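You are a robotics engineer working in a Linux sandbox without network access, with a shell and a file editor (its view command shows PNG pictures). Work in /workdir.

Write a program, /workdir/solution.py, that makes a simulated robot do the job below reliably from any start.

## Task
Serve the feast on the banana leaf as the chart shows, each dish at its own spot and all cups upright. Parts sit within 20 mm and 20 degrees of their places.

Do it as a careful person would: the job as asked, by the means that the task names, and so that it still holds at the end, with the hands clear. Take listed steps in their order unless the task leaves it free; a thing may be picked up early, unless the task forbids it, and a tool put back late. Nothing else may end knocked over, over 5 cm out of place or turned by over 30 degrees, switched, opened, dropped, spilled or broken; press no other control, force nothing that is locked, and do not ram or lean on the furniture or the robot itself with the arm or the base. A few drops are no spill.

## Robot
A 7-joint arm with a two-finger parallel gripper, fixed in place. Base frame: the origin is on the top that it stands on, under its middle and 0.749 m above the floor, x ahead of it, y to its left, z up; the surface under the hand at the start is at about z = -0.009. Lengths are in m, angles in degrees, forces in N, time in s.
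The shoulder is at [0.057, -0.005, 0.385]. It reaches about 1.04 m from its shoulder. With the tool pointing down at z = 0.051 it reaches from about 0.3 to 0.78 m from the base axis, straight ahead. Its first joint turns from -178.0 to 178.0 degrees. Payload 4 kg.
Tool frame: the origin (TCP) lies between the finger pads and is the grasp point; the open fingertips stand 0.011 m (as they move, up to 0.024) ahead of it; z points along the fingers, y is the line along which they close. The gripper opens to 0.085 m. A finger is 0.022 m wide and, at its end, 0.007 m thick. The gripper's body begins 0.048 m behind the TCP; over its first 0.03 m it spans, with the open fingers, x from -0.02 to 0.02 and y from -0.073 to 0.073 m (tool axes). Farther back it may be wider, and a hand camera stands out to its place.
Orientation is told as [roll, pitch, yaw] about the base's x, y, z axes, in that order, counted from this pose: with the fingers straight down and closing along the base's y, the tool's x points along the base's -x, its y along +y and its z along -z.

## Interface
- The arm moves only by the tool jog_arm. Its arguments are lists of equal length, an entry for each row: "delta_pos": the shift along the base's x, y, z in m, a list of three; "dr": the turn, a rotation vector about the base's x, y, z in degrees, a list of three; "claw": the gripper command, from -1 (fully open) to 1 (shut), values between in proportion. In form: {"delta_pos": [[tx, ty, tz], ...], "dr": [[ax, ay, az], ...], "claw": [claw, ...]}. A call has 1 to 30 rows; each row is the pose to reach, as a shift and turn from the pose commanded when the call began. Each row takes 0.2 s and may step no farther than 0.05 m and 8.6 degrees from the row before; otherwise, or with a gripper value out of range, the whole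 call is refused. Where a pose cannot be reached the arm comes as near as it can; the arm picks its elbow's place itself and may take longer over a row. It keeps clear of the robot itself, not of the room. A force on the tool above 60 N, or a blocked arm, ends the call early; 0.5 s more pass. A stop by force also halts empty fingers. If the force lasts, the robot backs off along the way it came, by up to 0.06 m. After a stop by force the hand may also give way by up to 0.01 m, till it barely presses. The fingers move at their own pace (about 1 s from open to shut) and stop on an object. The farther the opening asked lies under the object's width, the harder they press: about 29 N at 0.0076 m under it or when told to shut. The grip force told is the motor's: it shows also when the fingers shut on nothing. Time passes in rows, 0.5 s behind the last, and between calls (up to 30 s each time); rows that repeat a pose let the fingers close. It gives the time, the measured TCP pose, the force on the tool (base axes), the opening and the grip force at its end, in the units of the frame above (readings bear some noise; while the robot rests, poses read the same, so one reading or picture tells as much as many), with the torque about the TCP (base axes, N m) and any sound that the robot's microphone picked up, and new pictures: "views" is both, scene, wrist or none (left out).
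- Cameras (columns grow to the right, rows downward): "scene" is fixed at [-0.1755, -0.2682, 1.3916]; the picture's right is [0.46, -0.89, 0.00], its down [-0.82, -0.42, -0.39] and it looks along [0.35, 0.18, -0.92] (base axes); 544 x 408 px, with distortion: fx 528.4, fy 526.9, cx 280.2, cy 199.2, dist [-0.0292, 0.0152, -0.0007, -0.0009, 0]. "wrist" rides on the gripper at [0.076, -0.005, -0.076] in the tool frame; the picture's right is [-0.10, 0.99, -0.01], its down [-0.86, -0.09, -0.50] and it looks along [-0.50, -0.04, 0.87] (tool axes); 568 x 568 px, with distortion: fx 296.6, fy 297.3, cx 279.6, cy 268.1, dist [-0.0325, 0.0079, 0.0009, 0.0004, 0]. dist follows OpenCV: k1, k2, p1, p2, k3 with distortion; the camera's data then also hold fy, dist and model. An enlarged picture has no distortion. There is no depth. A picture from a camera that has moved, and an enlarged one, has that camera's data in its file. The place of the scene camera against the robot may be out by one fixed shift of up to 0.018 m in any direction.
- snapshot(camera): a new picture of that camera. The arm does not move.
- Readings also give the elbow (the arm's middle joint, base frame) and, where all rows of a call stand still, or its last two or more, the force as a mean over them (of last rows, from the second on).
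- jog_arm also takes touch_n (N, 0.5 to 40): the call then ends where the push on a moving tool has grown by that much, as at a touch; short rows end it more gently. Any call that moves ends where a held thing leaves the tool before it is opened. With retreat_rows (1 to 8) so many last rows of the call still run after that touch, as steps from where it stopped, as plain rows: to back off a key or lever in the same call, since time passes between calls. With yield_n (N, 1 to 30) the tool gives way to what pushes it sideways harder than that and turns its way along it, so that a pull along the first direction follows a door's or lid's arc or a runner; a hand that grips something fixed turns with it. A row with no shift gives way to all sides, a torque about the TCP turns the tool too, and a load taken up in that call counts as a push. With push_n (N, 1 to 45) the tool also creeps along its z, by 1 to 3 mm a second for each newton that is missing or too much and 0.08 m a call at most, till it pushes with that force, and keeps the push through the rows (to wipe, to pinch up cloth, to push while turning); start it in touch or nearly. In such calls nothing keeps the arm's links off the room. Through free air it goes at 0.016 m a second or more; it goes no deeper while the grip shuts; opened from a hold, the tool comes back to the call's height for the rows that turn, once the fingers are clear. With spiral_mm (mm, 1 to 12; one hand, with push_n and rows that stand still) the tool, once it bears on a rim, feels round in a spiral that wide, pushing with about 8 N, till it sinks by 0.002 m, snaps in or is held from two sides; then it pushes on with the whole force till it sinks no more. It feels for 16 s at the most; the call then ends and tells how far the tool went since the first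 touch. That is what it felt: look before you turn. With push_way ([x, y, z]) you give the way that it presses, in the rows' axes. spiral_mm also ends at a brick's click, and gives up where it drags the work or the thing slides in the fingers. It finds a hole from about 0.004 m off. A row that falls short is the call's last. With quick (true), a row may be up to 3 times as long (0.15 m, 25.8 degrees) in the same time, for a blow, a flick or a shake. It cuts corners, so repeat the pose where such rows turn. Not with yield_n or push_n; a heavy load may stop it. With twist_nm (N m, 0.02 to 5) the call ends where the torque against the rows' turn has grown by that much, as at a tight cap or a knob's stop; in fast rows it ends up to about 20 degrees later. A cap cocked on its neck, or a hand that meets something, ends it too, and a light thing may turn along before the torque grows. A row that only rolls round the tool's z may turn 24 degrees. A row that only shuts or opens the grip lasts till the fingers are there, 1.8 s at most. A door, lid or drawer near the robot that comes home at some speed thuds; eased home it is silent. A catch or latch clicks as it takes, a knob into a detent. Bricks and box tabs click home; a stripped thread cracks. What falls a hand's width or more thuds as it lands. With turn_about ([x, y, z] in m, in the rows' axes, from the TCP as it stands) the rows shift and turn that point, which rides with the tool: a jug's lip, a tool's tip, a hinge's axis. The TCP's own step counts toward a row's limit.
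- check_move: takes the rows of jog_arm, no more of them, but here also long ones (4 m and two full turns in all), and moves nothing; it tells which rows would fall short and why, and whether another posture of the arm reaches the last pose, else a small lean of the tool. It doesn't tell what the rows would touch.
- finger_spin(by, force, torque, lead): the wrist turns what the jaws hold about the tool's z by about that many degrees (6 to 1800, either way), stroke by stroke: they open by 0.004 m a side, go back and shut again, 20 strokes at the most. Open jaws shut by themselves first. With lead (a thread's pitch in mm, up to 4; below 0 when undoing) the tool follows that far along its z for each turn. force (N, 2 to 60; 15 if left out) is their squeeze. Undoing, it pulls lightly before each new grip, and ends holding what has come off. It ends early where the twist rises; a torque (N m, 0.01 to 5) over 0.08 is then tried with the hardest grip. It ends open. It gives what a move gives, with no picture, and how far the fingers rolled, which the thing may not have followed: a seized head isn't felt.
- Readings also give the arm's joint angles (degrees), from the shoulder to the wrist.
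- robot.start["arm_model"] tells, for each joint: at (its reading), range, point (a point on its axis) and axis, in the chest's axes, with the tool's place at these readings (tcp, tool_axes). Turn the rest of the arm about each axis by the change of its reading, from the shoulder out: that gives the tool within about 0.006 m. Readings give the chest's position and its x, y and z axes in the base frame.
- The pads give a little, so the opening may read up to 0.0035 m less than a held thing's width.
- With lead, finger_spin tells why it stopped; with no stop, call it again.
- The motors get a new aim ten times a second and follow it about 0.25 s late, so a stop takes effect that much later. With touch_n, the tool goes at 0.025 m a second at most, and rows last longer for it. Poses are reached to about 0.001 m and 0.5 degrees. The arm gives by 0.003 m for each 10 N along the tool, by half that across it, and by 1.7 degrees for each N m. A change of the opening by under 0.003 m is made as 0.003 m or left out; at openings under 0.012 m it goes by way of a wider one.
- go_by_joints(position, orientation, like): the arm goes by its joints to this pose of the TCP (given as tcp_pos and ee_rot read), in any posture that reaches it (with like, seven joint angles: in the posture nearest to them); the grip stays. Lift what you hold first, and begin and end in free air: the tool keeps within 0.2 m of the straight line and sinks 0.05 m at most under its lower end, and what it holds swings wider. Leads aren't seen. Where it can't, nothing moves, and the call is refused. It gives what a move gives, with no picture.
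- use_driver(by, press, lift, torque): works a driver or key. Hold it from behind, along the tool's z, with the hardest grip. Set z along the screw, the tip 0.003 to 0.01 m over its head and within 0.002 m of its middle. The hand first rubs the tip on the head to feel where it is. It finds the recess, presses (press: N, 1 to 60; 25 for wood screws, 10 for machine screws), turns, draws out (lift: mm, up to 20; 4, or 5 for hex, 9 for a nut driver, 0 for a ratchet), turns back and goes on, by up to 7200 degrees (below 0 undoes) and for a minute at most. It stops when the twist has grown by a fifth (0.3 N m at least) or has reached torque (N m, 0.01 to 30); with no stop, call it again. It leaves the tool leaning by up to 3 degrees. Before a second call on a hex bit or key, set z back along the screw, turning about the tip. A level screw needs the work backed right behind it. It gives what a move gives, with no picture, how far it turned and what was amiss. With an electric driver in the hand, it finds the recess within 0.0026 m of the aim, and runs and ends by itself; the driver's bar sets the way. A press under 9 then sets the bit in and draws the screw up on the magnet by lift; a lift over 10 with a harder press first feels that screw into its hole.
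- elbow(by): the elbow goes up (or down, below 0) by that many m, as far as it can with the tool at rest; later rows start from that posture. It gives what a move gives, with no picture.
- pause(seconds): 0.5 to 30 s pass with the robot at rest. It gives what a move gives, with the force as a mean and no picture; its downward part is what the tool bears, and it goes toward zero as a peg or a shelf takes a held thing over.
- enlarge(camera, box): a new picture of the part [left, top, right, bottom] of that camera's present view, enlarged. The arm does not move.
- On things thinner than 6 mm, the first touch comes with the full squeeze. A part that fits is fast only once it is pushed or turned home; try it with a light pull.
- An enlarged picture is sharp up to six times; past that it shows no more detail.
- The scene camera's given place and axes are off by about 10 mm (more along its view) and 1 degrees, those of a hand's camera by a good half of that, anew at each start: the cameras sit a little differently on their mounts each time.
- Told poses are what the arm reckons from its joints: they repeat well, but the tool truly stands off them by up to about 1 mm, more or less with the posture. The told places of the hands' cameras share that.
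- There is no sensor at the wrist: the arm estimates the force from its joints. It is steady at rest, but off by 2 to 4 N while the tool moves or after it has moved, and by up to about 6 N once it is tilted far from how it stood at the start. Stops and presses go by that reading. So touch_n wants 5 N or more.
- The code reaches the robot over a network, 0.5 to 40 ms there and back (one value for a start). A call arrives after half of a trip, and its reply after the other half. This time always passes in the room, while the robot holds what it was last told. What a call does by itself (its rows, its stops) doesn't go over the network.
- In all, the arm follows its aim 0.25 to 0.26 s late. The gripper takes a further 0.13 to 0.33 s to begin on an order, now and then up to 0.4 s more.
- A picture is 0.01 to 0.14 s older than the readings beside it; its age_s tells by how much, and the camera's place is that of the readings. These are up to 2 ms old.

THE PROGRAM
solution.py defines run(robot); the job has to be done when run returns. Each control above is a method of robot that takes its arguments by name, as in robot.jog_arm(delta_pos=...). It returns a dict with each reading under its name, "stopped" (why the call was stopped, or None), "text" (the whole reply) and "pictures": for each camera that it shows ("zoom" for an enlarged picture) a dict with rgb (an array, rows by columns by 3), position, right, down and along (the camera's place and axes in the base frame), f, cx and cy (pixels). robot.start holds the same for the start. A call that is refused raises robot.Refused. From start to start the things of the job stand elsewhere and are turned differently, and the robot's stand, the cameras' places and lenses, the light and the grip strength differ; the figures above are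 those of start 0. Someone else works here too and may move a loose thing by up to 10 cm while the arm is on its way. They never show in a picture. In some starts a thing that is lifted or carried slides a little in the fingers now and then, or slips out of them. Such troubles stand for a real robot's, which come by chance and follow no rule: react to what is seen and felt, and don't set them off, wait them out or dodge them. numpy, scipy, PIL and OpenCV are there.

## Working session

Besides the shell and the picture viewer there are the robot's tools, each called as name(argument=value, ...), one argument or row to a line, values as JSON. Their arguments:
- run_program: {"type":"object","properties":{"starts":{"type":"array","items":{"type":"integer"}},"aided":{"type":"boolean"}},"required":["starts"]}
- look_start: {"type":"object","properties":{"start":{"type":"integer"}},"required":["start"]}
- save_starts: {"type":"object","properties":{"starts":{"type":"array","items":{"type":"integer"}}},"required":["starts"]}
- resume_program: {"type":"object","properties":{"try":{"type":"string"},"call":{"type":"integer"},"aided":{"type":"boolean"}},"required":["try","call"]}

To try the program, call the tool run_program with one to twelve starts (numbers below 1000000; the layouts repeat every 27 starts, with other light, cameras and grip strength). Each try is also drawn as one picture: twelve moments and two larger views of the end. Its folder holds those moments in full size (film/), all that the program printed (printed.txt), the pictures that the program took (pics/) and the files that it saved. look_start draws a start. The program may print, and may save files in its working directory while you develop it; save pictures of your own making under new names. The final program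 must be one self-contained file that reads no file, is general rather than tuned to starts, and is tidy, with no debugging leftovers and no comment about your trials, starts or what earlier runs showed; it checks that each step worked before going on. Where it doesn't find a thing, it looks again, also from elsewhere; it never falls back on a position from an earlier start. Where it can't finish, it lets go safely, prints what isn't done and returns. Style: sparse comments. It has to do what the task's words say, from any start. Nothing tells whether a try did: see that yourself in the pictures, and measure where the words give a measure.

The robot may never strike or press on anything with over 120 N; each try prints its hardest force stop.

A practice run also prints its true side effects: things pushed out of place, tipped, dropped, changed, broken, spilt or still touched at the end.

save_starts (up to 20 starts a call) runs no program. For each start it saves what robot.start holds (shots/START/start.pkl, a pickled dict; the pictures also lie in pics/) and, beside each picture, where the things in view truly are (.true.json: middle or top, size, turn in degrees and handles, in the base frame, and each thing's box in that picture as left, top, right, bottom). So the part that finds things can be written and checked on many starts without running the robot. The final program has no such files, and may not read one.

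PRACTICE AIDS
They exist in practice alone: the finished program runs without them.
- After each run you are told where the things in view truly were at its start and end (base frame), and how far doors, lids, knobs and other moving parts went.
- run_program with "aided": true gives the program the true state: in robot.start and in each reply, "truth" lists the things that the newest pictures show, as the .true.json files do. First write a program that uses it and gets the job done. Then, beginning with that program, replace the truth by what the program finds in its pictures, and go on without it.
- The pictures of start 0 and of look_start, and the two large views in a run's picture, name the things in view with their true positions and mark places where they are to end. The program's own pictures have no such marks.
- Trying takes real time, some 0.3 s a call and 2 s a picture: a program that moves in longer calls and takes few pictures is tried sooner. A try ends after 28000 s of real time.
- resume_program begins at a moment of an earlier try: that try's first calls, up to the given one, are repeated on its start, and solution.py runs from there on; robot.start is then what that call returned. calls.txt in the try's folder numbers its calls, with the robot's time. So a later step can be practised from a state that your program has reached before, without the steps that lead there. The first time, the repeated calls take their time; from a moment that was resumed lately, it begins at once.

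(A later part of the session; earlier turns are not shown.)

run_program(
  starts=[834,835,836,837,838,839,840,841,842,843,844,845],
)

```text
start 834: the program ran to its end; ended at 976 s after 443 calls; force stops 0; side effects: none; picture: runs/052_start834/film.png
truly, at the start (base frame, m): thoran cup middle [0.446, 0.41, 0.017], turned 151.0 degrees; curd relish cup middle [0.266, -0.231, 0.017], turned 147.0 degrees; beetroot relish cup middle [0.437, 0.514, 0.017], turned -172.0 degrees; avial cup middle [0.302, 0.361, 0.017], turned -35.0 degrees; fried bean cup middle [0.52, -0.124, 0.017], turned 32.0 degrees; pumpkin curry cup middle [0.208, -0.144, 0.017], turned 19.0 degrees; ginger pickle cup middle [0.183, 0.44, 0.014], turned 35.0 degrees; mango pickle cup middle [0.312, -0.095, 0.016], turned -41.0 degrees; lime pickle cup middle [0.46, -0.202, 0.014], turned -134.0 degrees; jaggery payasam tumbler middle [0.053, 0.5, 0.013], turned 94.0 degrees; milk payasam tumbler middle [0.443, -0.317, 0.03], turned 139.0 degrees; red rice mound middle [0.355, 0.164, 0.022], turned -26.0 degrees; red rice mound middle [0.412, 0.583, 0.015], turned 82.0 degrees; small pappadam middle [0.378, -0.359, 0.0], turned -118.0 degrees; rice fritter middle [0.367, 0.481, 0.016], turned 118.0 degrees; jaggery banana chunk middle [0.34, 0.306, 0.013], turned -174.0 degrees
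truly, at the end (base frame, m): thoran cup middle [0.46, 0.016, 0.019], turned 114.0 degrees; curd relish cup middle [0.445, 0.143, 0.019], turned -150.0 degrees; beetroot relish cup middle [0.452, 0.08, 0.019], turned 176.0 degrees; avial cup middle [0.468, -0.048, 0.019], turned -97.0 degrees; fried bean cup middle [0.396, 0.009, 0.019], turned 84.0 degrees; pumpkin curry cup middle [0.404, -0.057, 0.019], turned -67.0 degrees; ginger pickle cup middle [0.413, 0.254, 0.016], turned 1.0 degrees; mango pickle cup middle [0.439, 0.202, 0.016], turned 13.0 degrees; lime pickle cup middle [0.384, 0.196, 0.016], turned -75.0 degrees; jaggery payasam tumbler middle [0.295, -0.063, 0.032], turned 33.0 degrees; milk payasam tumbler middle [0.29, -0.004, 0.032], turned 180.0 degrees; red rice mound middle [0.298, 0.138, 0.022], turned -18.0 degrees; red rice mound middle [0.305, 0.071, 0.022], turned 107.0 degrees; small pappadam middle [0.272, 0.205, 0.014], turned -116.0 degrees; rice fritter middle [0.381, 0.103, 0.018], turned 81.0 degrees; jaggery banana chunk middle [0.369, 0.289, 0.013], turned -174.0 degrees
No hold on the fritter; looking for it again.
The feast is served.

start 835: the program ran to its end; ended at 1021 s after 450 calls; force stops 0; side effects: none; picture: runs/052_start835/film.png
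truly, at the start (base frame, m): thoran cup middle [0.202, -0.361, 0.023], turned 132.0 degrees; curd relish cup middle [0.276, 0.214, 0.023], turned 142.0 degrees; beetroot relish cup middle [0.447, 0.336, 0.023], turned -57.0 degrees; avial cup middle [0.498, -0.275, 0.023], turned -107.0 degrees; fried bean cup middle [0.167, 0.232, 0.023], turned -87.0 degrees; pumpkin curry cup middle [0.387, 0.235, 0.023], turned -107.0 degrees; ginger pickle cup middle [0.305, -0.357, 0.02], turned -93.0 degrees; mango pickle cup middle [0.362, 0.3, 0.02], turned 10.0 degrees; lime pickle cup middle [0.487, -0.418, 0.02], turned 75.0 degrees; jaggery payasam tumbler middle [0.39, 0.102, 0.038], turned -64.0 degrees; milk payasam tumbler middle [0.446, -0.456, 0.036], turned 105.0 degrees; red rice mound middle [0.242, 0.323, 0.026], turned 57.0 degrees; red rice mound middle [0.324, -0.454, 0.026], turned 91.0 degrees; small pappadam middle [0.298, -0.122, 0.019], turned 72.0 degrees; rice fritter middle [0.169, 0.326, 0.022], turned -102.0 degrees; jaggery banana chunk middle [0.077, 0.283, 0.006], turned -169.0 degrees
truly, at the end (base frame, m): thoran cup middle [0.443, -0.129, 0.025], turned 176.0 degrees; curd relish cup middle [0.43, 0.007, 0.025], turned 102.0 degrees; beetroot relish cup middle [0.437, -0.061, 0.025], turned -113.0 degrees; avial cup middle [0.451, -0.196, 0.025], turned -97.0 degrees; fried bean cup middle [0.375, -0.136, 0.025], turned -141.0 degrees; pumpkin curry cup middle [0.382, -0.204, 0.025], turned 179.0 degrees; ginger pickle cup middle [0.396, 0.123, 0.022], turned -22.0 degrees; mango pickle cup middle [0.423, 0.069, 0.022], turned -25.0 degrees; lime pickle cup middle [0.364, 0.063, 0.022], turned 66.0 degrees; jaggery payasam tumbler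 middle [0.269, -0.215, 0.038], turned -127.0 degrees; milk payasam tumbler middle [0.263, -0.148, 0.038], turned 130.0 degrees; red rice mound middle [0.273, 0.002, 0.028], turned 7.0 degrees; red rice mound middle [0.279, -0.068, 0.028], turned 136.0 degrees; small pappadam middle [0.246, 0.073, 0.019], turned 117.0 degrees; rice fritter middle [0.359, -0.034, 0.024], turned -170.0 degrees; jaggery banana chunk middle [0.35, 0.16, 0.019], turned -84.0 degrees
No hold on the chunk; looking for it again.
The feast is served.

start 836: the program ran to its end; ended at 890 s after 391 calls; force stops 0; side effects: none; picture: runs/052_start836/film.png
truly, at the start (base frame, m): thoran cup middle [0.315, 0.194, 0.025], turned -130.0 degrees; curd relish cup middle [0.438, 0.08, 0.027], turned 88.0 degrees; beetroot relish cup middle [0.329, 0.29, 0.025], turned -13.0 degrees; avial cup middle [0.11, -0.331, 0.025], turned -153.0 degrees; fried bean cup middle [0.479, -0.342, 0.025], turned -138.0 degrees; pumpkin curry cup middle [0.226, -0.402, 0.025], turned 34.0 degrees; ginger pickle cup middle [0.226, 0.25, 0.022], turned 21.0 degrees; mango pickle cup middle [0.207, -0.272, 0.024], turned 32.0 degrees; lime pickle cup middle [0.3, -0.444, 0.022], turned 65.0 degrees; jaggery payasam tumbler middle [0.477, 0.299, 0.038], turned -174.0 degrees; milk payasam tumbler middle [0.395, -0.455, 0.038], turned -7.0 degrees; red rice mound middle [0.398, 0.268, 0.029], turned 139.0 degrees; red rice mound middle [0.322, 0.082, 0.031], turned 159.0 degrees; small pappadam middle [0.066, -0.451, 0.008], turned -56.0 degrees; rice fritter middle [0.469, 0.223, 0.024], turned -127.0 degrees; jaggery banana chunk middle [0.165, 0.285, 0.019], turned 59.0 degrees
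truly, at the end (base frame, m): thoran cup middle [0.406, -0.205, 0.027], turned 177.0 degrees; curd relish cup middle [0.416, -0.069, 0.027], turned 38.0 degrees; beetroot relish cup middle [0.411, -0.136, 0.027], turned -106.0 degrees; avial cup middle [0.4, -0.274, 0.027], turned -98.0 degrees; fried bean cup middle [0.336, -0.198, 0.027], turned 175.0 degrees; pumpkin curry cup middle [0.331, -0.267, 0.027], turned 59.0 degrees; ginger pickle cup middle [0.404, 0.053, 0.024], turned -28.0 degrees; mango pickle cup middle [0.421, -0.005, 0.024], turned 86.0 degrees; lime pickle cup middle [0.361, 0.0, 0.024], turned 118.0 degrees; jaggery payasam tumbler middle [0.216, -0.258, 0.04], turned 87.0 degrees; milk payasam tumbler middle [0.222, -0.189, 0.04], turned 0.0 degrees; red rice mound middle [0.254, -0.113, 0.031], turned 65.0 degrees; red rice mound middle [0.261, -0.044, 0.031], turned 126.0 degrees; small pappadam middle [0.248, 0.033, 0.021], turned 39.0 degrees; rice fritter middle [0.341, -0.096, 0.026], turned 137.0 degrees; jaggery banana chunk middle [0.363, 0.099, 0.021], turned -3.0 degrees
The feast is served.

start 837: the program ran to its end; ended at 857 s after 407 calls; force stops 0; side effects: none; picture: runs/052_start837/film.png
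truly, at the start (base frame, m): thoran cup middle [0.361, -0.402, 0.018], turned -25.0 degrees; curd relish cup middle [0.334, 0.279, 0.018], turned 165.0 degrees; beetroot relish cup middle [0.418, 0.195, 0.018], turned 64.0 degrees; avial cup middle [0.307, 0.215, 0.018], turned 159.0 degrees; fried bean cup middle [0.261, -0.225, 0.02], turned 45.0 degrees; pumpkin curry cup middle [0.561, -0.325, 0.018], turned 74.0 degrees; ginger pickle cup middle [0.446, -0.408, 0.015], turned 33.0 degrees; mango pickle cup middle [0.335, -0.301, 0.015], turned -33.0 degrees; lime pickle cup middle [0.194, 0.327, 0.015], turned 23.0 degrees; jaggery payasam tumbler middle [0.482, 0.395, 0.031], turned -11.0 degrees; milk payasam tumbler middle [0.473, -0.502, 0.031], turned -56.0 degrees; red rice mound middle [0.359, 0.076, 0.023], turned 17.0 degrees; red rice mound middle [0.459, 0.268, 0.021], turned 72.0 degrees; small pappadam middle [0.237, -0.491, 0.012], turned 124.0 degrees; rice fritter middle [0.455, 0.081, 0.019], turned 75.0 degrees; jaggery banana chunk middle [0.357, 0.137, 0.014], turned -22.0 degrees
truly, at the end (base frame, m): thoran cup middle [0.459, -0.163, 0.02], turned 12.0 degrees; curd relish cup middle [0.453, -0.031, 0.02], turned 131.0 degrees; beetroot relish cup middle [0.457, -0.096, 0.02], turned -23.0 degrees; avial cup middle [0.463, -0.23, 0.02], turned 89.0 degrees; fried bean cup middle [0.392, -0.167, 0.02], turned 67.0 degrees; pumpkin curry cup middle [0.396, -0.233, 0.02], turned 77.0 degrees; ginger pickle cup middle [0.427, 0.088, 0.017], turned 87.0 degrees; mango pickle cup middle [0.45, 0.032, 0.017], turned 16.0 degrees; lime pickle cup middle [0.391, 0.03, 0.017], turned -46.0 degrees; jaggery payasam tumbler middle [0.285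, -0.238, 0.033], turned -109.0 degrees; milk payasam tumbler middle [0.282, -0.173, 0.033], turned -44.0 degrees; red rice mound middle [0.3, -0.025, 0.023], turned -5.0 degrees; red rice mound middle [0.303, -0.096, 0.023], turned 11.0 degrees; small pappadam middle [0.278, 0.047, 0.014], turned -142.0 degrees; rice fritter middle [0.384, -0.066, 0.019], turned 44.0 degrees; jaggery banana chunk middle [0.383, 0.126, 0.014], turned 4.0 degrees
The feast is served.

start 838: the program ran to its end; ended at 940 s after 400 calls; force stops 0; side effects: none; picture: runs/052_start838/film.png
truly, at the start (base frame, m): thoran cup middle [0.257, -0.3, 0.023], turned 129.0 degrees; curd relish cup middle [0.415, 0.243, 0.025], turned -131.0 degrees; beetroot relish cup middle [0.565, -0.195, 0.023], turned -19.0 degrees; avial cup middle [0.302, 0.307, 0.023], turned -33.0 degrees; fried bean cup middle [0.497, 0.426, 0.023], turned -77.0 degrees; pumpkin curry cup middle [0.465, -0.345, 0.023], turned 126.0 degrees; ginger pickle cup middle [0.256, 0.418, 0.02], turned 33.0 degrees; mango pickle cup middle [0.323, -0.147, 0.022], turned -59.0 degrees; lime pickle cup middle [0.365, -0.331, 0.02], turned 141.0 degrees; jaggery payasam tumbler middle [0.341, 0.39, 0.036], turned 65.0 degrees; red rice mound middle [0.206, 0.302, 0.026], turned -76.0 degrees; red rice mound middle [0.383, 0.136, 0.028], turned -15.0 degrees; small pappadam middle [0.248, -0.217, 0.018], turned -140.0 degrees; rice fritter middle [0.334, 0.235, 0.024], turned -35.0 degrees; jaggery banana chunk middle [0.452, 0.518, 0.006], turned 38.0 degrees; jaggery banana chunk middle [0.162, -0.286, 0.006], turned 127.0 degrees
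truly, at the end (base frame, m): thoran cup middle [0.454, -0.057, 0.025], turned 170.0 degrees; curd relish cup middle [0.449, 0.073, 0.025], turned -156.0 degrees; beetroot relish cup middle [0.452, 0.008, 0.025], turned -139.0 degrees; avial cup middle [0.457, -0.121, 0.025], turned -83.0 degrees; fried bean cup middle [0.39, -0.058, 0.025], turned -133.0 degrees; pumpkin curry cup middle [0.392, -0.122, 0.025], turned 131.0 degrees; ginger pickle cup middle [0.429, 0.184, 0.022], turned -11.0 degrees; mango pickle cup middle [0.449, 0.13, 0.022], turned 1.0 degrees; lime pickle cup middle [0.394, 0.129, 0.022], turned -153.0 degrees; jaggery payasam tumbler middle [0.285, -0.126, 0.037], turned -12.0 degrees; milk payasam tumbler middle [0.282, -0.061, 0.037], turned -1.0 degrees; red rice mound middle [0.305, 0.011, 0.028], turned -131.0 degrees; red rice mound middle [0.304, 0.079, 0.028], turned -20.0 degrees; small pappadam middle [0.284, 0.148, 0.02], turned -65.0 degrees; rice fritter middle [0.382, 0.038, 0.024], turned -65.0 degrees; jaggery banana chunk middle [0.387, 0.222, 0.019], turned 2.0 degrees
The feast is served.

start 839: the program ran to its end; ended at 979 s after 430 calls; force stops 0; side effects: none; picture: runs/052_start839/film.png
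truly, at the start (base frame, m): thoran cup middle [0.521, -0.171, 0.017], turned 115.0 degrees; curd relish cup middle [0.303, 0.339, 0.019], turned -13.0 degrees; beetroot relish cup middle [0.522, 0.1, 0.019], turned -87.0 degrees; avial cup middle [0.054, 0.313, 0.017], turned -25.0 degrees; fried bean cup middle [0.36, -0.154, 0.017], turned 161.0 degrees; pumpkin curry cup middle [0.7, 0.038, 0.017], turned 59.0 degrees; ginger pickle cup middle [-0.057, 0.324, 0.015], turned 18.0 degrees; mango pickle cup middle [0.585, -0.071, 0.015], turned 110.0 degrees; lime pickle cup middle [-0.005, 0.36, 0.015], turned 61.0 degrees; jaggery payasam tumbler middle [0.182, 0.407, 0.03], turned 5.0 degrees; milk payasam tumbler middle [0.423, 0.065, 0.031], turned 156.0 degrees; red rice mound middle [0.169, 0.472, 0.021], turned 43.0 degrees; red rice mound middle [0.326, 0.209, 0.023], turned -132.0 degrees; small pappadam middle [0.141, 0.343, 0.012], turned -18.0 degrees; rice fritter middle [0.433, -0.033, 0.017], turned -165.0 degrees; jaggery banana chunk middle [0.112, 0.429, 0.012], turned -171.0 degrees
truly, at the end (base frame, m): thoran cup middle [0.477, 0.139, 0.019], turned 147.0 degrees; curd relish cup middle [0.399, 0.236, 0.019], turned -29.0 degrees; beetroot relish cup middle [0.438, 0.187, 0.019], turned -79.0 degrees; avial cup middle [0.517, 0.09, 0.019], turned -109.0 degrees; fried bean cup middle [0.429, 0.1, 0.019], turned -159.0 degrees; pumpkin curry cup middle [0.468, 0.052, 0.019], turned 62.0 degrees; ginger pickle cup middle [0.314, 0.311, 0.016], turned -65.0 degrees; mango pickle cup middle [0.363, 0.28, 0.016], turned 149.0 degrees; lime pickle cup middle [0.319, 0.246, 0.016], turned 0.0 degrees; jaggery payasam tumbler middle [0.387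, -0.014, 0.031], turned -69.0 degrees; milk payasam tumbler middle [0.348, 0.034, 0.031], turned 157.0 degrees; red rice mound middle [0.28, 0.156, 0.023], turned -79.0 degrees; red rice mound middle [0.321, 0.104, 0.023], turned -143.0 degrees; small pappadam middle [0.226, 0.197, 0.014], turned 7.0 degrees; rice fritter middle [0.364, 0.17, 0.018], turned -127.0 degrees; jaggery banana chunk middle [0.261, 0.314, 0.014], turned 129.0 degrees
The feast is served.

start 840: the program ran to its end; ended at 914 s after 425 calls; force stops 0; side effects: none; picture: runs/052_start840/film.png
truly, at the start (base frame, m): thoran cup middle [0.306, 0.252, 0.023], turned 100.0 degrees; curd relish cup middle [0.182, -0.232, 0.023], turned 128.0 degrees; beetroot relish cup middle [0.385, 0.182, 0.023], turned -103.0 degrees; avial cup middle [0.456, -0.488, 0.023], turned 154.0 degrees; fried bean cup middle [0.542, -0.312, 0.023], turned 17.0 degrees; pumpkin curry cup middle [0.384, 0.259, 0.023], turned 102.0 degrees; ginger pickle cup middle [0.202, 0.234, 0.02], turned -171.0 degrees; mango pickle cup middle [0.33, -0.246, 0.022], turned 52.0 degrees; lime pickle cup middle [0.29, 0.343, 0.02], turned 85.0 degrees; jaggery payasam tumbler middle [0.438, 0.046, 0.038], turned -137.0 degrees; milk payasam tumbler middle [0.332, -0.502, 0.036], turned -153.0 degrees; red rice mound middle [0.446, 0.331, 0.027], turned -47.0 degrees; red rice mound middle [0.3, 0.183, 0.027], turned -173.0 degrees; small pappadam middle [0.315, -0.4, 0.017], turned 35.0 degrees; rice fritter middle [0.418, -0.389, 0.022], turned 123.0 degrees; jaggery banana chunk middle [0.443, 0.244, 0.017], turned -153.0 degrees
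truly, at the end (base frame, m): thoran cup middle [0.456, -0.183, 0.025], turned -98.0 degrees; curd relish cup middle [0.448, -0.049, 0.025], turned 129.0 degrees; beetroot relish cup middle [0.452, -0.116, 0.025], turned 170.0 degrees; avial cup middle [0.458, -0.252, 0.025], turned -179.0 degrees; fried bean cup middle [0.386, -0.188, 0.025], turned -55.0 degrees; pumpkin curry cup middle [0.389, -0.256, 0.025], turned 60.0 degrees; ginger pickle cup middle [0.423, 0.073, 0.022], turned 136.0 degrees; mango pickle cup middle [0.446, 0.017, 0.022], turned 81.0 degrees; lime pickle cup middle [0.386, 0.014, 0.022], turned 30.0 degrees; jaggery payasam tumbler middle [0.275, -0.261, 0.038], turned 159.0 degrees; milk payasam tumbler middle [0.273, -0.193, 0.038], turned -131.0 degrees; red rice mound middle [0.295, -0.114, 0.029], turned -108.0 degrees; red rice mound middle [0.292, -0.044, 0.029], turned 155.0 degrees; small pappadam middle [0.269, 0.031, 0.019], turned 53.0 degrees; rice fritter middle [0.378, -0.083, 0.024], turned 153.0 degrees; jaggery banana chunk middle [0.378, 0.113, 0.019], turned -178.0 degrees
The rice did not lift; looking for it again.
The feast is served.

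start 841: the program ran to its end; ended at 840 s after 384 calls; force stops 0; side effects: none; picture: runs/052_start841/film.png
truly, at the start (base frame, m): thoran cup middle [0.189, 0.482, 0.022], turned 174.0 degrees; beetroot relish cup middle [0.048, 0.484, 0.022], turned 137.0 degrees; avial cup middle [0.28, -0.017, 0.022], turned -164.0 degrees; fried bean cup middle [0.517, -0.081, 0.022], turned -20.0 degrees; pumpkin curry cup middle [0.103, 0.406, 0.022], turned -171.0 degrees; ginger pickle cup middle [0.46, -0.007, 0.02], turned -162.0 degrees; mango pickle cup middle [0.593, 0.021, 0.02], turned -123.0 degrees; lime pickle cup middle [0.031, 0.389, 0.02], turned -23.0 degrees; jaggery payasam tumbler middle [0.14, 0.299, 0.036], turned -146.0 degrees; red rice mound middle [0.241, 0.149, 0.028], turned 141.0 degrees; red rice mound middle [0.058, 0.326, 0.026], turned -143.0 degrees; small pappadam middle [0.618, 0.144, 0.017], turned -114.0 degrees; rice fritter middle [-0.054, 0.336, 0.021], turned 55.0 degrees; jaggery banana chunk middle [0.194, 0.328, 0.019], turned -144.0 degrees; jaggery banana chunk middle [0.667, 0.063, 0.017], turned -31.0 degrees; small banana middle [0.481, 0.154, 0.023], turned 30.0 degrees
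truly, at the end (base frame, m): thoran cup middle [0.422, 0.193, 0.024], turned 127.0 degrees; curd relish cup middle [0.326, 0.269, 0.024], turned 12.0 degrees; beetroot relish cup middle [0.373, 0.231, 0.024], turned 84.0 degrees; avial cup middle [0.472, 0.154, 0.024], turned -80.0 degrees; fried bean cup middle [0.385, 0.144, 0.024], turned -1.0 degrees; pumpkin curry cup middle [0.434, 0.105, 0.024], turned 131.0 degrees; ginger pickle cup middle [0.226, 0.323, 0.021], turned -112.0 degrees; mango pickle cup middle [0.279, 0.306, 0.021], turned -71.0 degrees; lime pickle cup middle [0.245, 0.262, 0.021], turned -95.0 degrees; jaggery payasam tumbler middle [0.37, 0.024, 0.036], turned 147.0 degrees; milk payasam tumbler middle [0.321, 0.062, 0.036], turned 100.0 degrees; red rice mound middle [0.278, 0.123, 0.028], turned 136.0 degrees; red rice mound middle [0.226, 0.164, 0.028], turned 178.0 degrees; small pappadam middle [0.164, 0.192, 0.019], turned -63.0 degrees; rice fritter middle [0.306, 0.197, 0.023], turned -15.0 degrees; jaggery banana chunk middle [0.172, 0.315, 0.019], turned -127.0 degrees
The feast is served.

start 842: the program ran to its end; ended at 884 s after 417 calls; force stops 0; side effects: none; picture: runs/052_start842/film.png
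truly, at the start (base frame, m): thoran cup middle [0.123, 0.365, 0.023], turned -103.0 degrees; curd relish cup middle [0.241, 0.421, 0.023], turned -167.0 degrees; avial cup middle [0.153, 0.56, 0.021], turned 1.0 degrees; fried bean cup middle [0.037, 0.458, 0.021], turned 80.0 degrees; pumpkin curry cup middle [0.57, 0.148, 0.021], turned 4.0 degrees; ginger pickle cup middle [-0.042, 0.373, 0.018], turned -119.0 degrees; mango pickle cup middle [0.364, 0.03, 0.02], turned 0.0 degrees; lime pickle cup middle [0.592, -0.02, 0.018], turned 117.0 degrees; jaggery payasam tumbler middle [0.218, 0.318, 0.037], turned 15.0 degrees; milk payasam tumbler middle [0.433, 0.13, 0.037], turned 77.0 degrees; red rice mound middle [0.08, 0.522, 0.025], turned -176.0 degrees; red rice mound middle [0.476, -0.08, 0.025], turned -152.0 degrees; rice fritter middle [-0.084, 0.397, 0.02], turned 60.0 degrees; jaggery banana chunk middle [0.006, 0.538, 0.015], turned 161.0 degrees; jaggery banana chunk middle [0.592, 0.043, 0.015], turned 46.0 degrees; small banana middle [0.46, 0.044, 0.02], turned -137.0 degrees
truly, at the end (base frame, m): thoran cup middle [0.415, 0.2, 0.023], turned -156.0 degrees; curd relish cup middle [0.331, 0.309, 0.023], turned -164.0 degrees; beetroot relish cup middle [0.373, 0.255, 0.023], turned -71.0 degrees; avial cup middle [0.458, 0.146, 0.023], turned -65.0 degrees; fried bean cup middle [0.36, 0.158, 0.023], turned 14.0 degrees; pumpkin curry cup middle [0.404, 0.103, 0.023], turned 57.0 degrees; ginger pickle cup middle [0.239, 0.393, 0.02], turned -151.0 degrees; mango pickle cup middle [0.291, 0.36, 0.02], turned 48.0 degrees; lime pickle cup middle [0.244, 0.323, 0.02], turned 146.0 degrees; jaggery payasam tumbler middle [0.315, 0.032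, 0.037], turned -40.0 degrees; milk payasam tumbler middle [0.271, 0.087, 0.037], turned 59.0 degrees; red rice mound middle [0.198, 0.221, 0.027], turned 150.0 degrees; red rice mound middle [0.244, 0.166, 0.027], turned -105.0 degrees; small pappadam middle [0.137, 0.269, 0.018], turned -40.0 degrees; rice fritter middle [0.293, 0.236, 0.022], turned 25.0 degrees; jaggery banana chunk middle [0.179, 0.399, 0.017], turned 128.0 degrees
The pappadam did not lift; looking for it again.
The feast is served.

start 843: the program ran to its end; ended at 870 s after 396 calls; force stops 0; side effects: none; picture: runs/052_start843/film.png
truly, at the start (base frame, m): thoran cup middle [0.425, 0.088, 0.02], turned 123.0 degrees; curd relish cup middle [0.614, 0.121, 0.019], turned -109.0 degrees; beetroot relish cup middle [0.254, -0.461, 0.019], turned -124.0 degrees; avial cup middle [0.57, 0.016, 0.019], turned -138.0 degrees; fried bean cup middle [0.072, -0.338, 0.019], turned 62.0 degrees; pumpkin curry cup middle [0.048, -0.175, 0.019], turned 118.0 degrees; ginger pickle cup middle [0.509, 0.114, 0.016], turned -69.0 degrees; mango pickle cup middle [0.155, -0.222, 0.018], turned -119.0 degrees; lime pickle cup middle [0.472, 0.263, 0.016], turned 123.0 degrees; jaggery payasam tumbler middle [0.619, 0.184, 0.031], turned -146.0 degrees; milk payasam tumbler middle [0.276, -0.306, 0.033], turned 57.0 degrees; red rice mound middle [0.344, -0.041, 0.024], turned -45.0 degrees; red rice mound middle [0.425, -0.076, 0.024], turned -22.0 degrees; small pappadam middle [0.076, -0.466, 0.013], turned -129.0 degrees; rice fritter middle [0.173, -0.395, 0.018], turned 110.0 degrees; jaggery banana chunk middle [0.681, 0.121, 0.013], turned 81.0 degrees
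truly, at the end (base frame, m): thoran cup middle [0.334, -0.249, 0.021], turned 72.0 degrees; curd relish cup middle [0.416, -0.15, 0.021], turned -137.0 degrees; beetroot relish cup middle [0.374, -0.199, 0.021], turned -86.0 degrees; avial cup middle [0.292, -0.299, 0.021], turned 173.0 degrees; fried bean cup middle [0.282, -0.206, 0.021], turned 107.0 degrees; pumpkin curry cup middle [0.241, -0.257, 0.021], turned 43.0 degrees; ginger pickle cup middle [0.475, -0.046, 0.018], turned -84.0 degrees; mango pickle cup middle [0.455, -0.102, 0.018], turned -64.0 degrees; lime pickle cup middle [0.409, -0.064, 0.018], turned 73.0 degrees; jaggery payasam tumbler middle [0.158, -0.189, 0.033], turned 139.0 degrees; milk payasam tumbler middle [0.199, -0.139, 0.033], turned 128.0 degrees; red rice mound middle [0.309, -0.045, 0.024], turned -47.0 degrees; red rice mound middle [0.266, -0.096, 0.024], turned -41.0 degrees; small pappadam middle [0.34, 0.021, 0.015], turned -40.0 degrees; rice fritter middle [0.342, -0.128, 0.02], turned 160.0 degrees; jaggery banana chunk middle [0.468, 0.01, 0.015], turned 51.0 degrees
The beans slipped out; looking for it again.
The feast is served.

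start 844: the program ran to its end; ended at 837 s after 382 calls; force stops 0; side effects: none; picture: runs/052_start844/film.png
truly, at the start (base frame, m): thoran cup middle [0.179, -0.213, 0.02], turned -36.0 degrees; curd relish cup middle [0.712, 0.078, 0.02], turned 48.0 degrees; beetroot relish cup middle [0.232, -0.06, 0.022], turned 59.0 degrees; avial cup middle [0.169, -0.122, 0.02], turned 55.0 degrees; fried bean cup middle [0.642, 0.145, 0.02], turned 38.0 degrees; pumpkin curry cup middle [0.781, 0.135, 0.02], turned 63.0 degrees; ginger pickle cup middle [0.642, 0.336, 0.017], turned -44.0 degrees; mango pickle cup middle [0.31, -0.099, 0.019], turned -154.0 degrees; lime pickle cup middle [0.728, 0.262, 0.017], turned -156.0 degrees; jaggery payasam tumbler middle [0.858, 0.163, 0.034], turned -165.0 degrees; milk payasam tumbler middle [0.293, -0.418, 0.034], turned 51.0 degrees; red rice mound middle [0.655, 0.0, 0.026], turned -163.0 degrees; red rice mound middle [0.71, 0.182, 0.023], turned 134.0 degrees; small pappadam middle [0.351, -0.268, 0.016], turned 19.0 degrees; rice fritter middle [0.228, -0.282, 0.019], turned 20.0 degrees; jaggery banana chunk middle [0.59, 0.12, 0.015], turned 145.0 degrees
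truly, at the end (base frame, m): thoran cup middle [0.438, -0.203, 0.022], turned 78.0 degrees; curd relish cup middle [0.549, -0.111, 0.022], turned 41.0 degrees; beetroot relish cup middle [0.493, -0.157, 0.022], turned 97.0 degrees; avial cup middle [0.383, -0.246, 0.022], turned 175.0 degrees; fried bean cup middle [0.392, -0.146, 0.022], turned 61.0 degrees; pumpkin curry cup middle [0.338, -0.19, 0.022], turned -5.0 degrees; ginger pickle cup middle [0.635, -0.015, 0.019], turned -79.0 degrees; mango pickle cup middle [0.601, -0.07, 0.019], turned -123.0 degrees; lime pickle cup middle [0.562, -0.021, 0.019], turned -163.0 degrees; jaggery payasam tumbler middle [0.264, -0.098, 0.036], turned -148.0 degrees; milk payasam tumbler middle [0.319, -0.053, 0.036], turned 103.0 degrees; red rice mound middle [0.399, -0.023, 0.026], turned -169.0 degrees; red rice mound middle [0.456, 0.024, 0.026], turned 121.0 degrees; small pappadam middle [0.504, 0.088, 0.016], turned 70.0 degrees; rice fritter middle [0.473, -0.073, 0.021], turned 63.0 degrees; jaggery banana chunk middle [0.639, 0.048, 0.015], turned 39.0 degrees
The feast is served.

start 845: the program ran to its end; ended at 869 s after 393 calls; force stops 0; side effects: none; picture: runs/052_start845/film.png
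truly, at the start (base frame, m): thoran cup middle [0.275, 0.494, 0.022], turned -46.0 degrees; curd relish cup middle [0.263, -0.13, 0.02], turned 94.0 degrees; beetroot relish cup middle [0.198, -0.064, 0.02], turned -112.0 degrees; avial cup middle [0.53, -0.035, 0.02], turned 20.0 degrees; fried bean cup middle [0.327, 0.554, 0.02], turned 154.0 degrees; pumpkin curry cup middle [0.402, 0.657, 0.02], turned 40.0 degrees; ginger pickle cup middle [0.232, 0.692, 0.017], turned 80.0 degrees; mango pickle cup middle [0.485, -0.084, 0.017], turned -98.0 degrees; lime pickle cup middle [0.187, 0.644, 0.017], turned 140.0 degrees; jaggery payasam tumbler middle [0.448, 0.608, 0.033], turned 144.0 degrees; milk payasam tumbler middle [0.29, 0.116, 0.035], turned -87.0 degrees; red rice mound middle [0.334, 0.315, 0.026], turned -176.0 degrees; red rice mound middle [0.327, 0.411, 0.026], turned -1.0 degrees; small pappadam middle [0.155, 0.131, 0.014], turned 78.0 degrees; rice fritter middle [0.327, -0.031, 0.019], turned 18.0 degrees; jaggery banana chunk middle [0.117, 0.696, 0.014], turned 88.0 degrees
truly, at the end (base frame, m): thoran cup middle [0.434, 0.182, 0.022], turned -89.0 degrees; curd relish cup middle [0.42, 0.319, 0.022], turned -32.0 degrees; beetroot relish cup middle [0.426, 0.25, 0.022], turned 31.0 degrees; avial cup middle [0.439, 0.114, 0.022], turned 44.0 degrees; fried bean cup middle [0.363, 0.177, 0.022], turned 116.0 degrees; pumpkin curry cup middle [0.369, 0.109, 0.022], turned 9.0 degrees; ginger pickle cup middle [0.388, 0.439, 0.019], turned 26.0 degrees; mango pickle cup middle [0.415, 0.383, 0.019], turned -47.0 degrees; lime pickle cup middle [0.354, 0.379, 0.019], turned 109.0 degrees; jaggery payasam tumbler middle [0.257, 0.099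, 0.035], turned 71.0 degrees; milk payasam tumbler middle [0.25, 0.166, 0.035], turned -78.0 degrees; red rice mound middle [0.267, 0.248, 0.026], turned 148.0 degrees; red rice mound middle [0.261, 0.318, 0.026], turned 48.0 degrees; small pappadam middle [0.236, 0.388, 0.016], turned 173.0 degrees; rice fritter middle [0.349, 0.279, 0.021], turned 50.0 degrees; jaggery banana chunk middle [0.34, 0.477, 0.016], turned 5.0 degrees
No hold on the chunk; looking for it again.
The feast is served.
```

```bash
cd /workdir; cat tmp/ends2.py; python3 tmp/ends2.py tmp/e1.png -5 $(cd runs; ls -d 052_* | head -6); python3 tmp/ends2.py tmp/e2.png -5 $(cd runs; ls -d 052_* | tail -6); ls runs/052_start834 runs/052_start834/film
```

```text
import sys,glob
from PIL import Image,ImageDraw
runs=sys.argv[3:];k=int(sys.argv[2])
W=Image.new('RGB',(4*440,440*((len(runs)+3)//4)))
for i,r in enumerate(runs):
    f=sorted(glob.glob('/workdir/runs/%s/pics/*_wrist.png'%r))[k]
    im=Image.open(f).convert('RGB').resize((440,440),Image.LANCZOS);ImageDraw.Draw(im).text((5,5),r+' '+f.split('/')[-1],fill=(255,0,0))
    W.paste(im,(440*(i%4),440*(i//4)))
W.save(sys.argv[1])
runs/052_start834:
calls.txt
film
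film.png
pics
printed.txt
solution.py

runs/052_start834/film:
00_0s.png
01_24s.png
02_64s.png
03_91s.png
04_153s.png
05_227s.png
06_326s.png
07_408s.png
08_510s.png
09_627s.png
10_874s.png
11_976s.png
```

View /workdir/runs/052_start834/film.png

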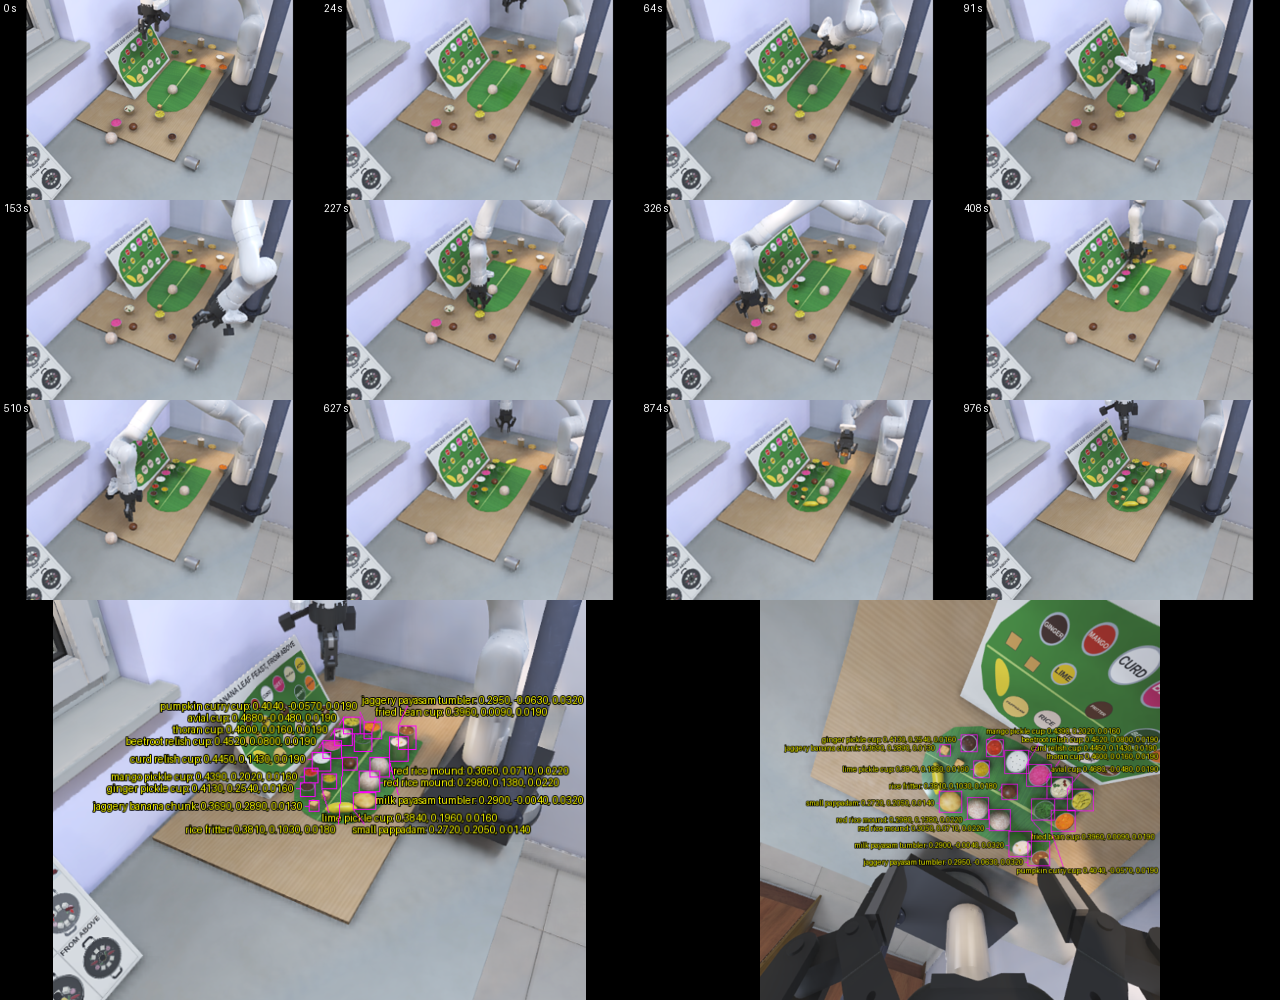

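```bash
cd /workdir; python3 tmp/ends2.py tmp/e1.png -5 $(cd runs; ls -d 052_*)
```

```text
(no output)
```

View /workdir/tmp/e1.png

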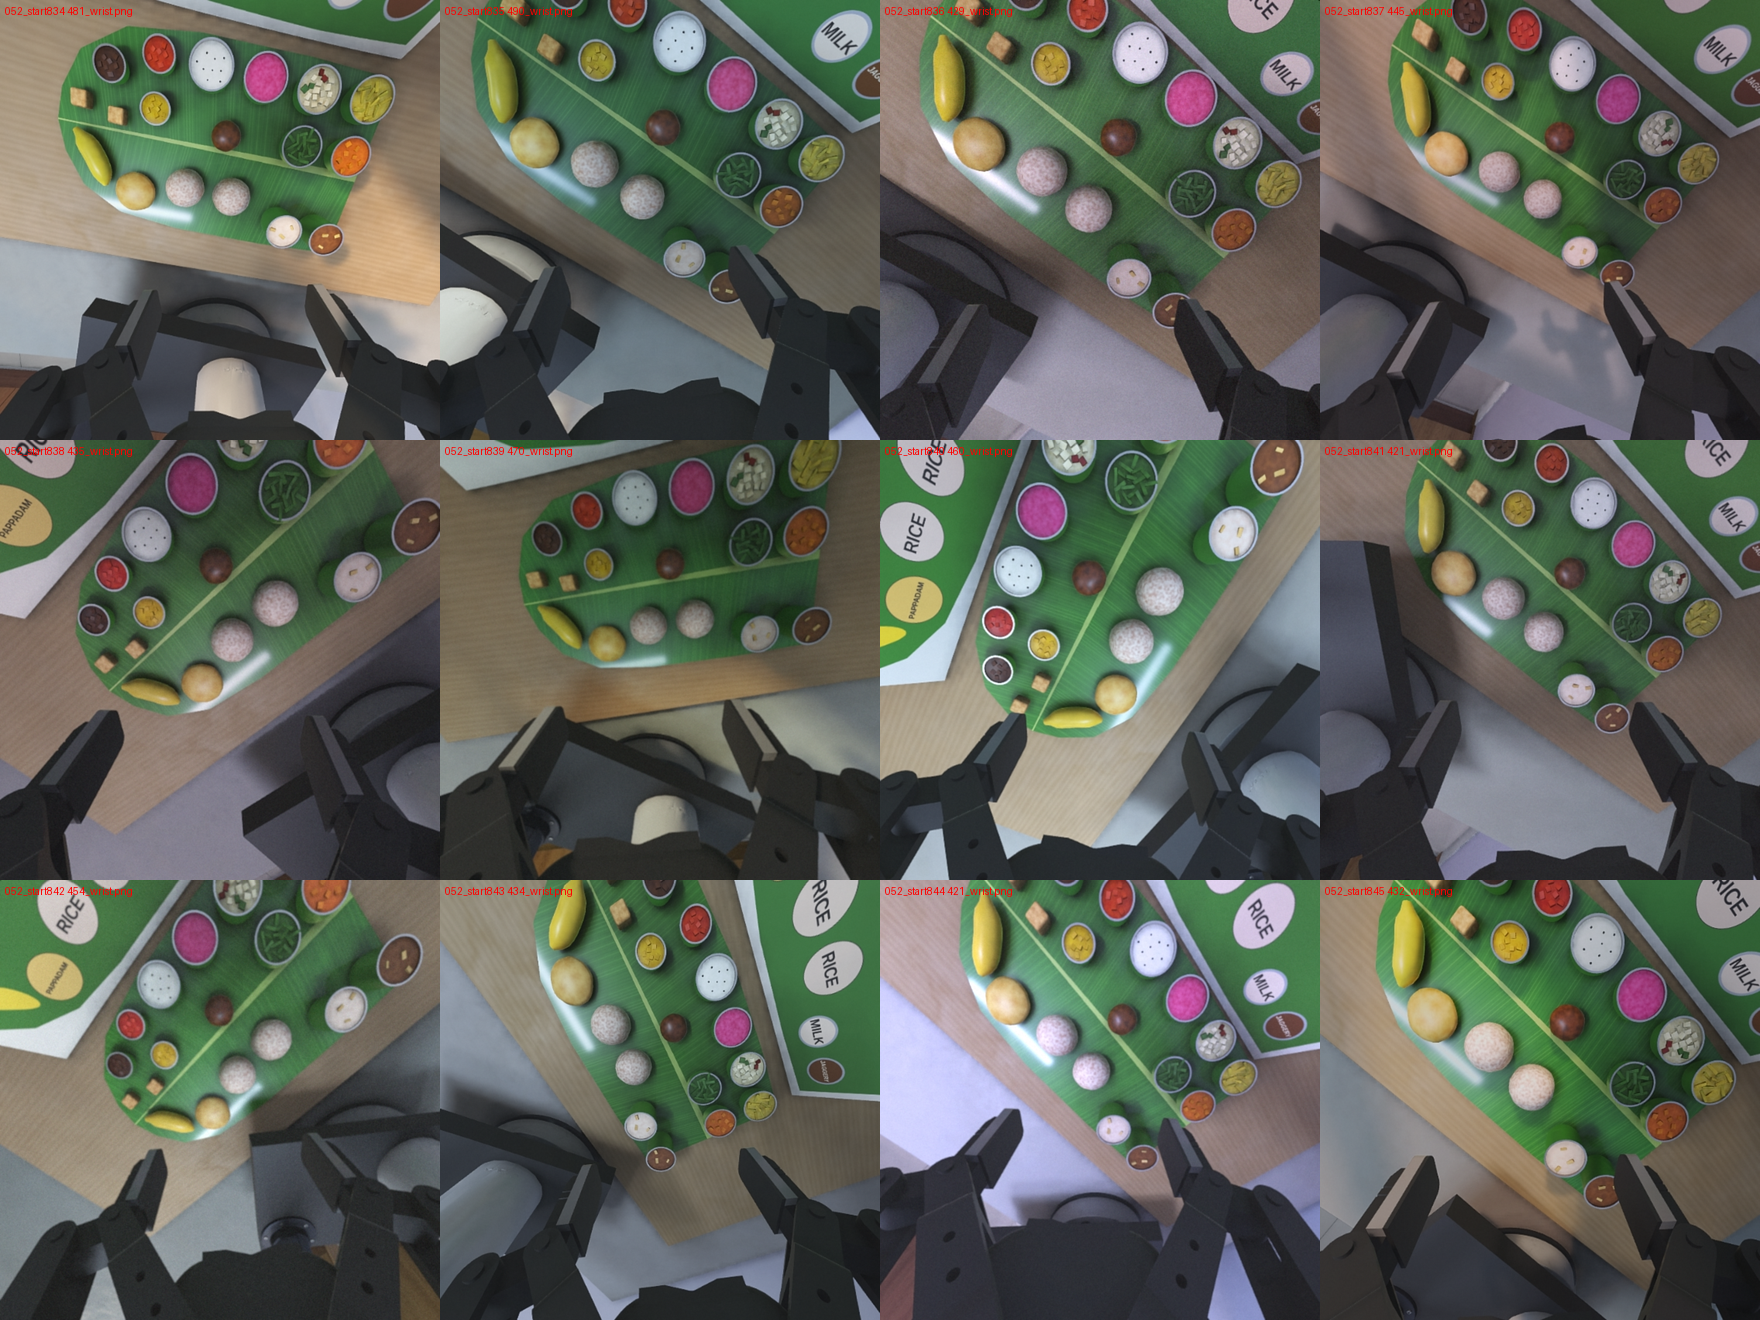

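```bash
cd /workdir; cat ev.py | head -70
```

```text
import sys,glob,pickle,re,os,numpy as np
from collections import Counter
KEY={'thoran':'thoran','curd':'curd','beet':'beet','avial':'avial','fried bean':'beans','pumpkin':'pumpkin','ginger':'ginger','mango':'mango','lime':'lime','jaggery pay':'jaggery payasam','milk':'milk payasam','mound':'rice','papp':'pappadam','fritter':'fritter','chunk':'chunk','small banana':'banana'}
def nm(t): return next((v for k,v in KEY.items() if k in t['name']),None)
for run in sorted(sum((glob.glob('/workdir/runs/%s*'%p) for p in sys.argv[1:]),[])):
    L=pickle.load(open(run+'/log.pkl','rb'));txt=open(run+'/dev.txt').read()
    C=Counter(re.findall(r'PICK FAILED|SLIPPED|BACK|CARRY STOP|TRAVEL STOPPED|recover|resurvey|no route|parked at|held',txt))
    print(os.path.basename(run),len(L),'calls',[r['t'] for _,_,r in L if 't' in r][-1],'s',dict(C))
    if not os.path.exists(run+'/end.pkl'): print('   NO END');continue
    E=pickle.load(open(run+'/end.pkl','rb'))
    last=max(int(m) for m in re.findall(r'\[(\d+) \d+s\] (?:feel|held)',txt) or [0])
    T=[t for _,_,r in L[last+2:] for t in r.get('truth') or []]
    out=[]
    for name,goal,frame,lost in E['dishes']:
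        per={'chunk':90,'banana':360}.get(name);gy=np.degrees(np.arctan2(goal[1,0],goal[0,0]))
        c=[t for t in T if nm(t)==name and (name not in ('chunk','rice') or lost or np.hypot(*(t['centre'][:2]-frame[:2,3]))<0.015)]
        if c:
            t=min(c,key=lambda t:np.hypot(*(t['centre'][:2]-goal[:2,3])));p,tilt,yaw=t['centre'],t['tilt'],t['yaw']
        elif lost: out.append((999,0,0,name+' LOST'));continue
        else: p,tilt,yaw=frame[:3,3],np.degrees(np.arccos(min(1,frame[2,2]))),np.degrees(np.arctan2(frame[1,0],frame[0,0]));name+='*'
        out.append((1000*np.hypot(*(p[:2]-goal[:2,3])),tilt,abs((yaw-gy+per/2)%per-per/2) if per else 0,name))
    print('   ',' | '.join('%s %.1f %s'%(w,m[k],m[3]) for k,w in enumerate(('mm','tilt','yaw')) for m in [max(out,key=lambda o:o[k])]),'|',open(run+'/printed.txt').read().strip()[-100:])
```

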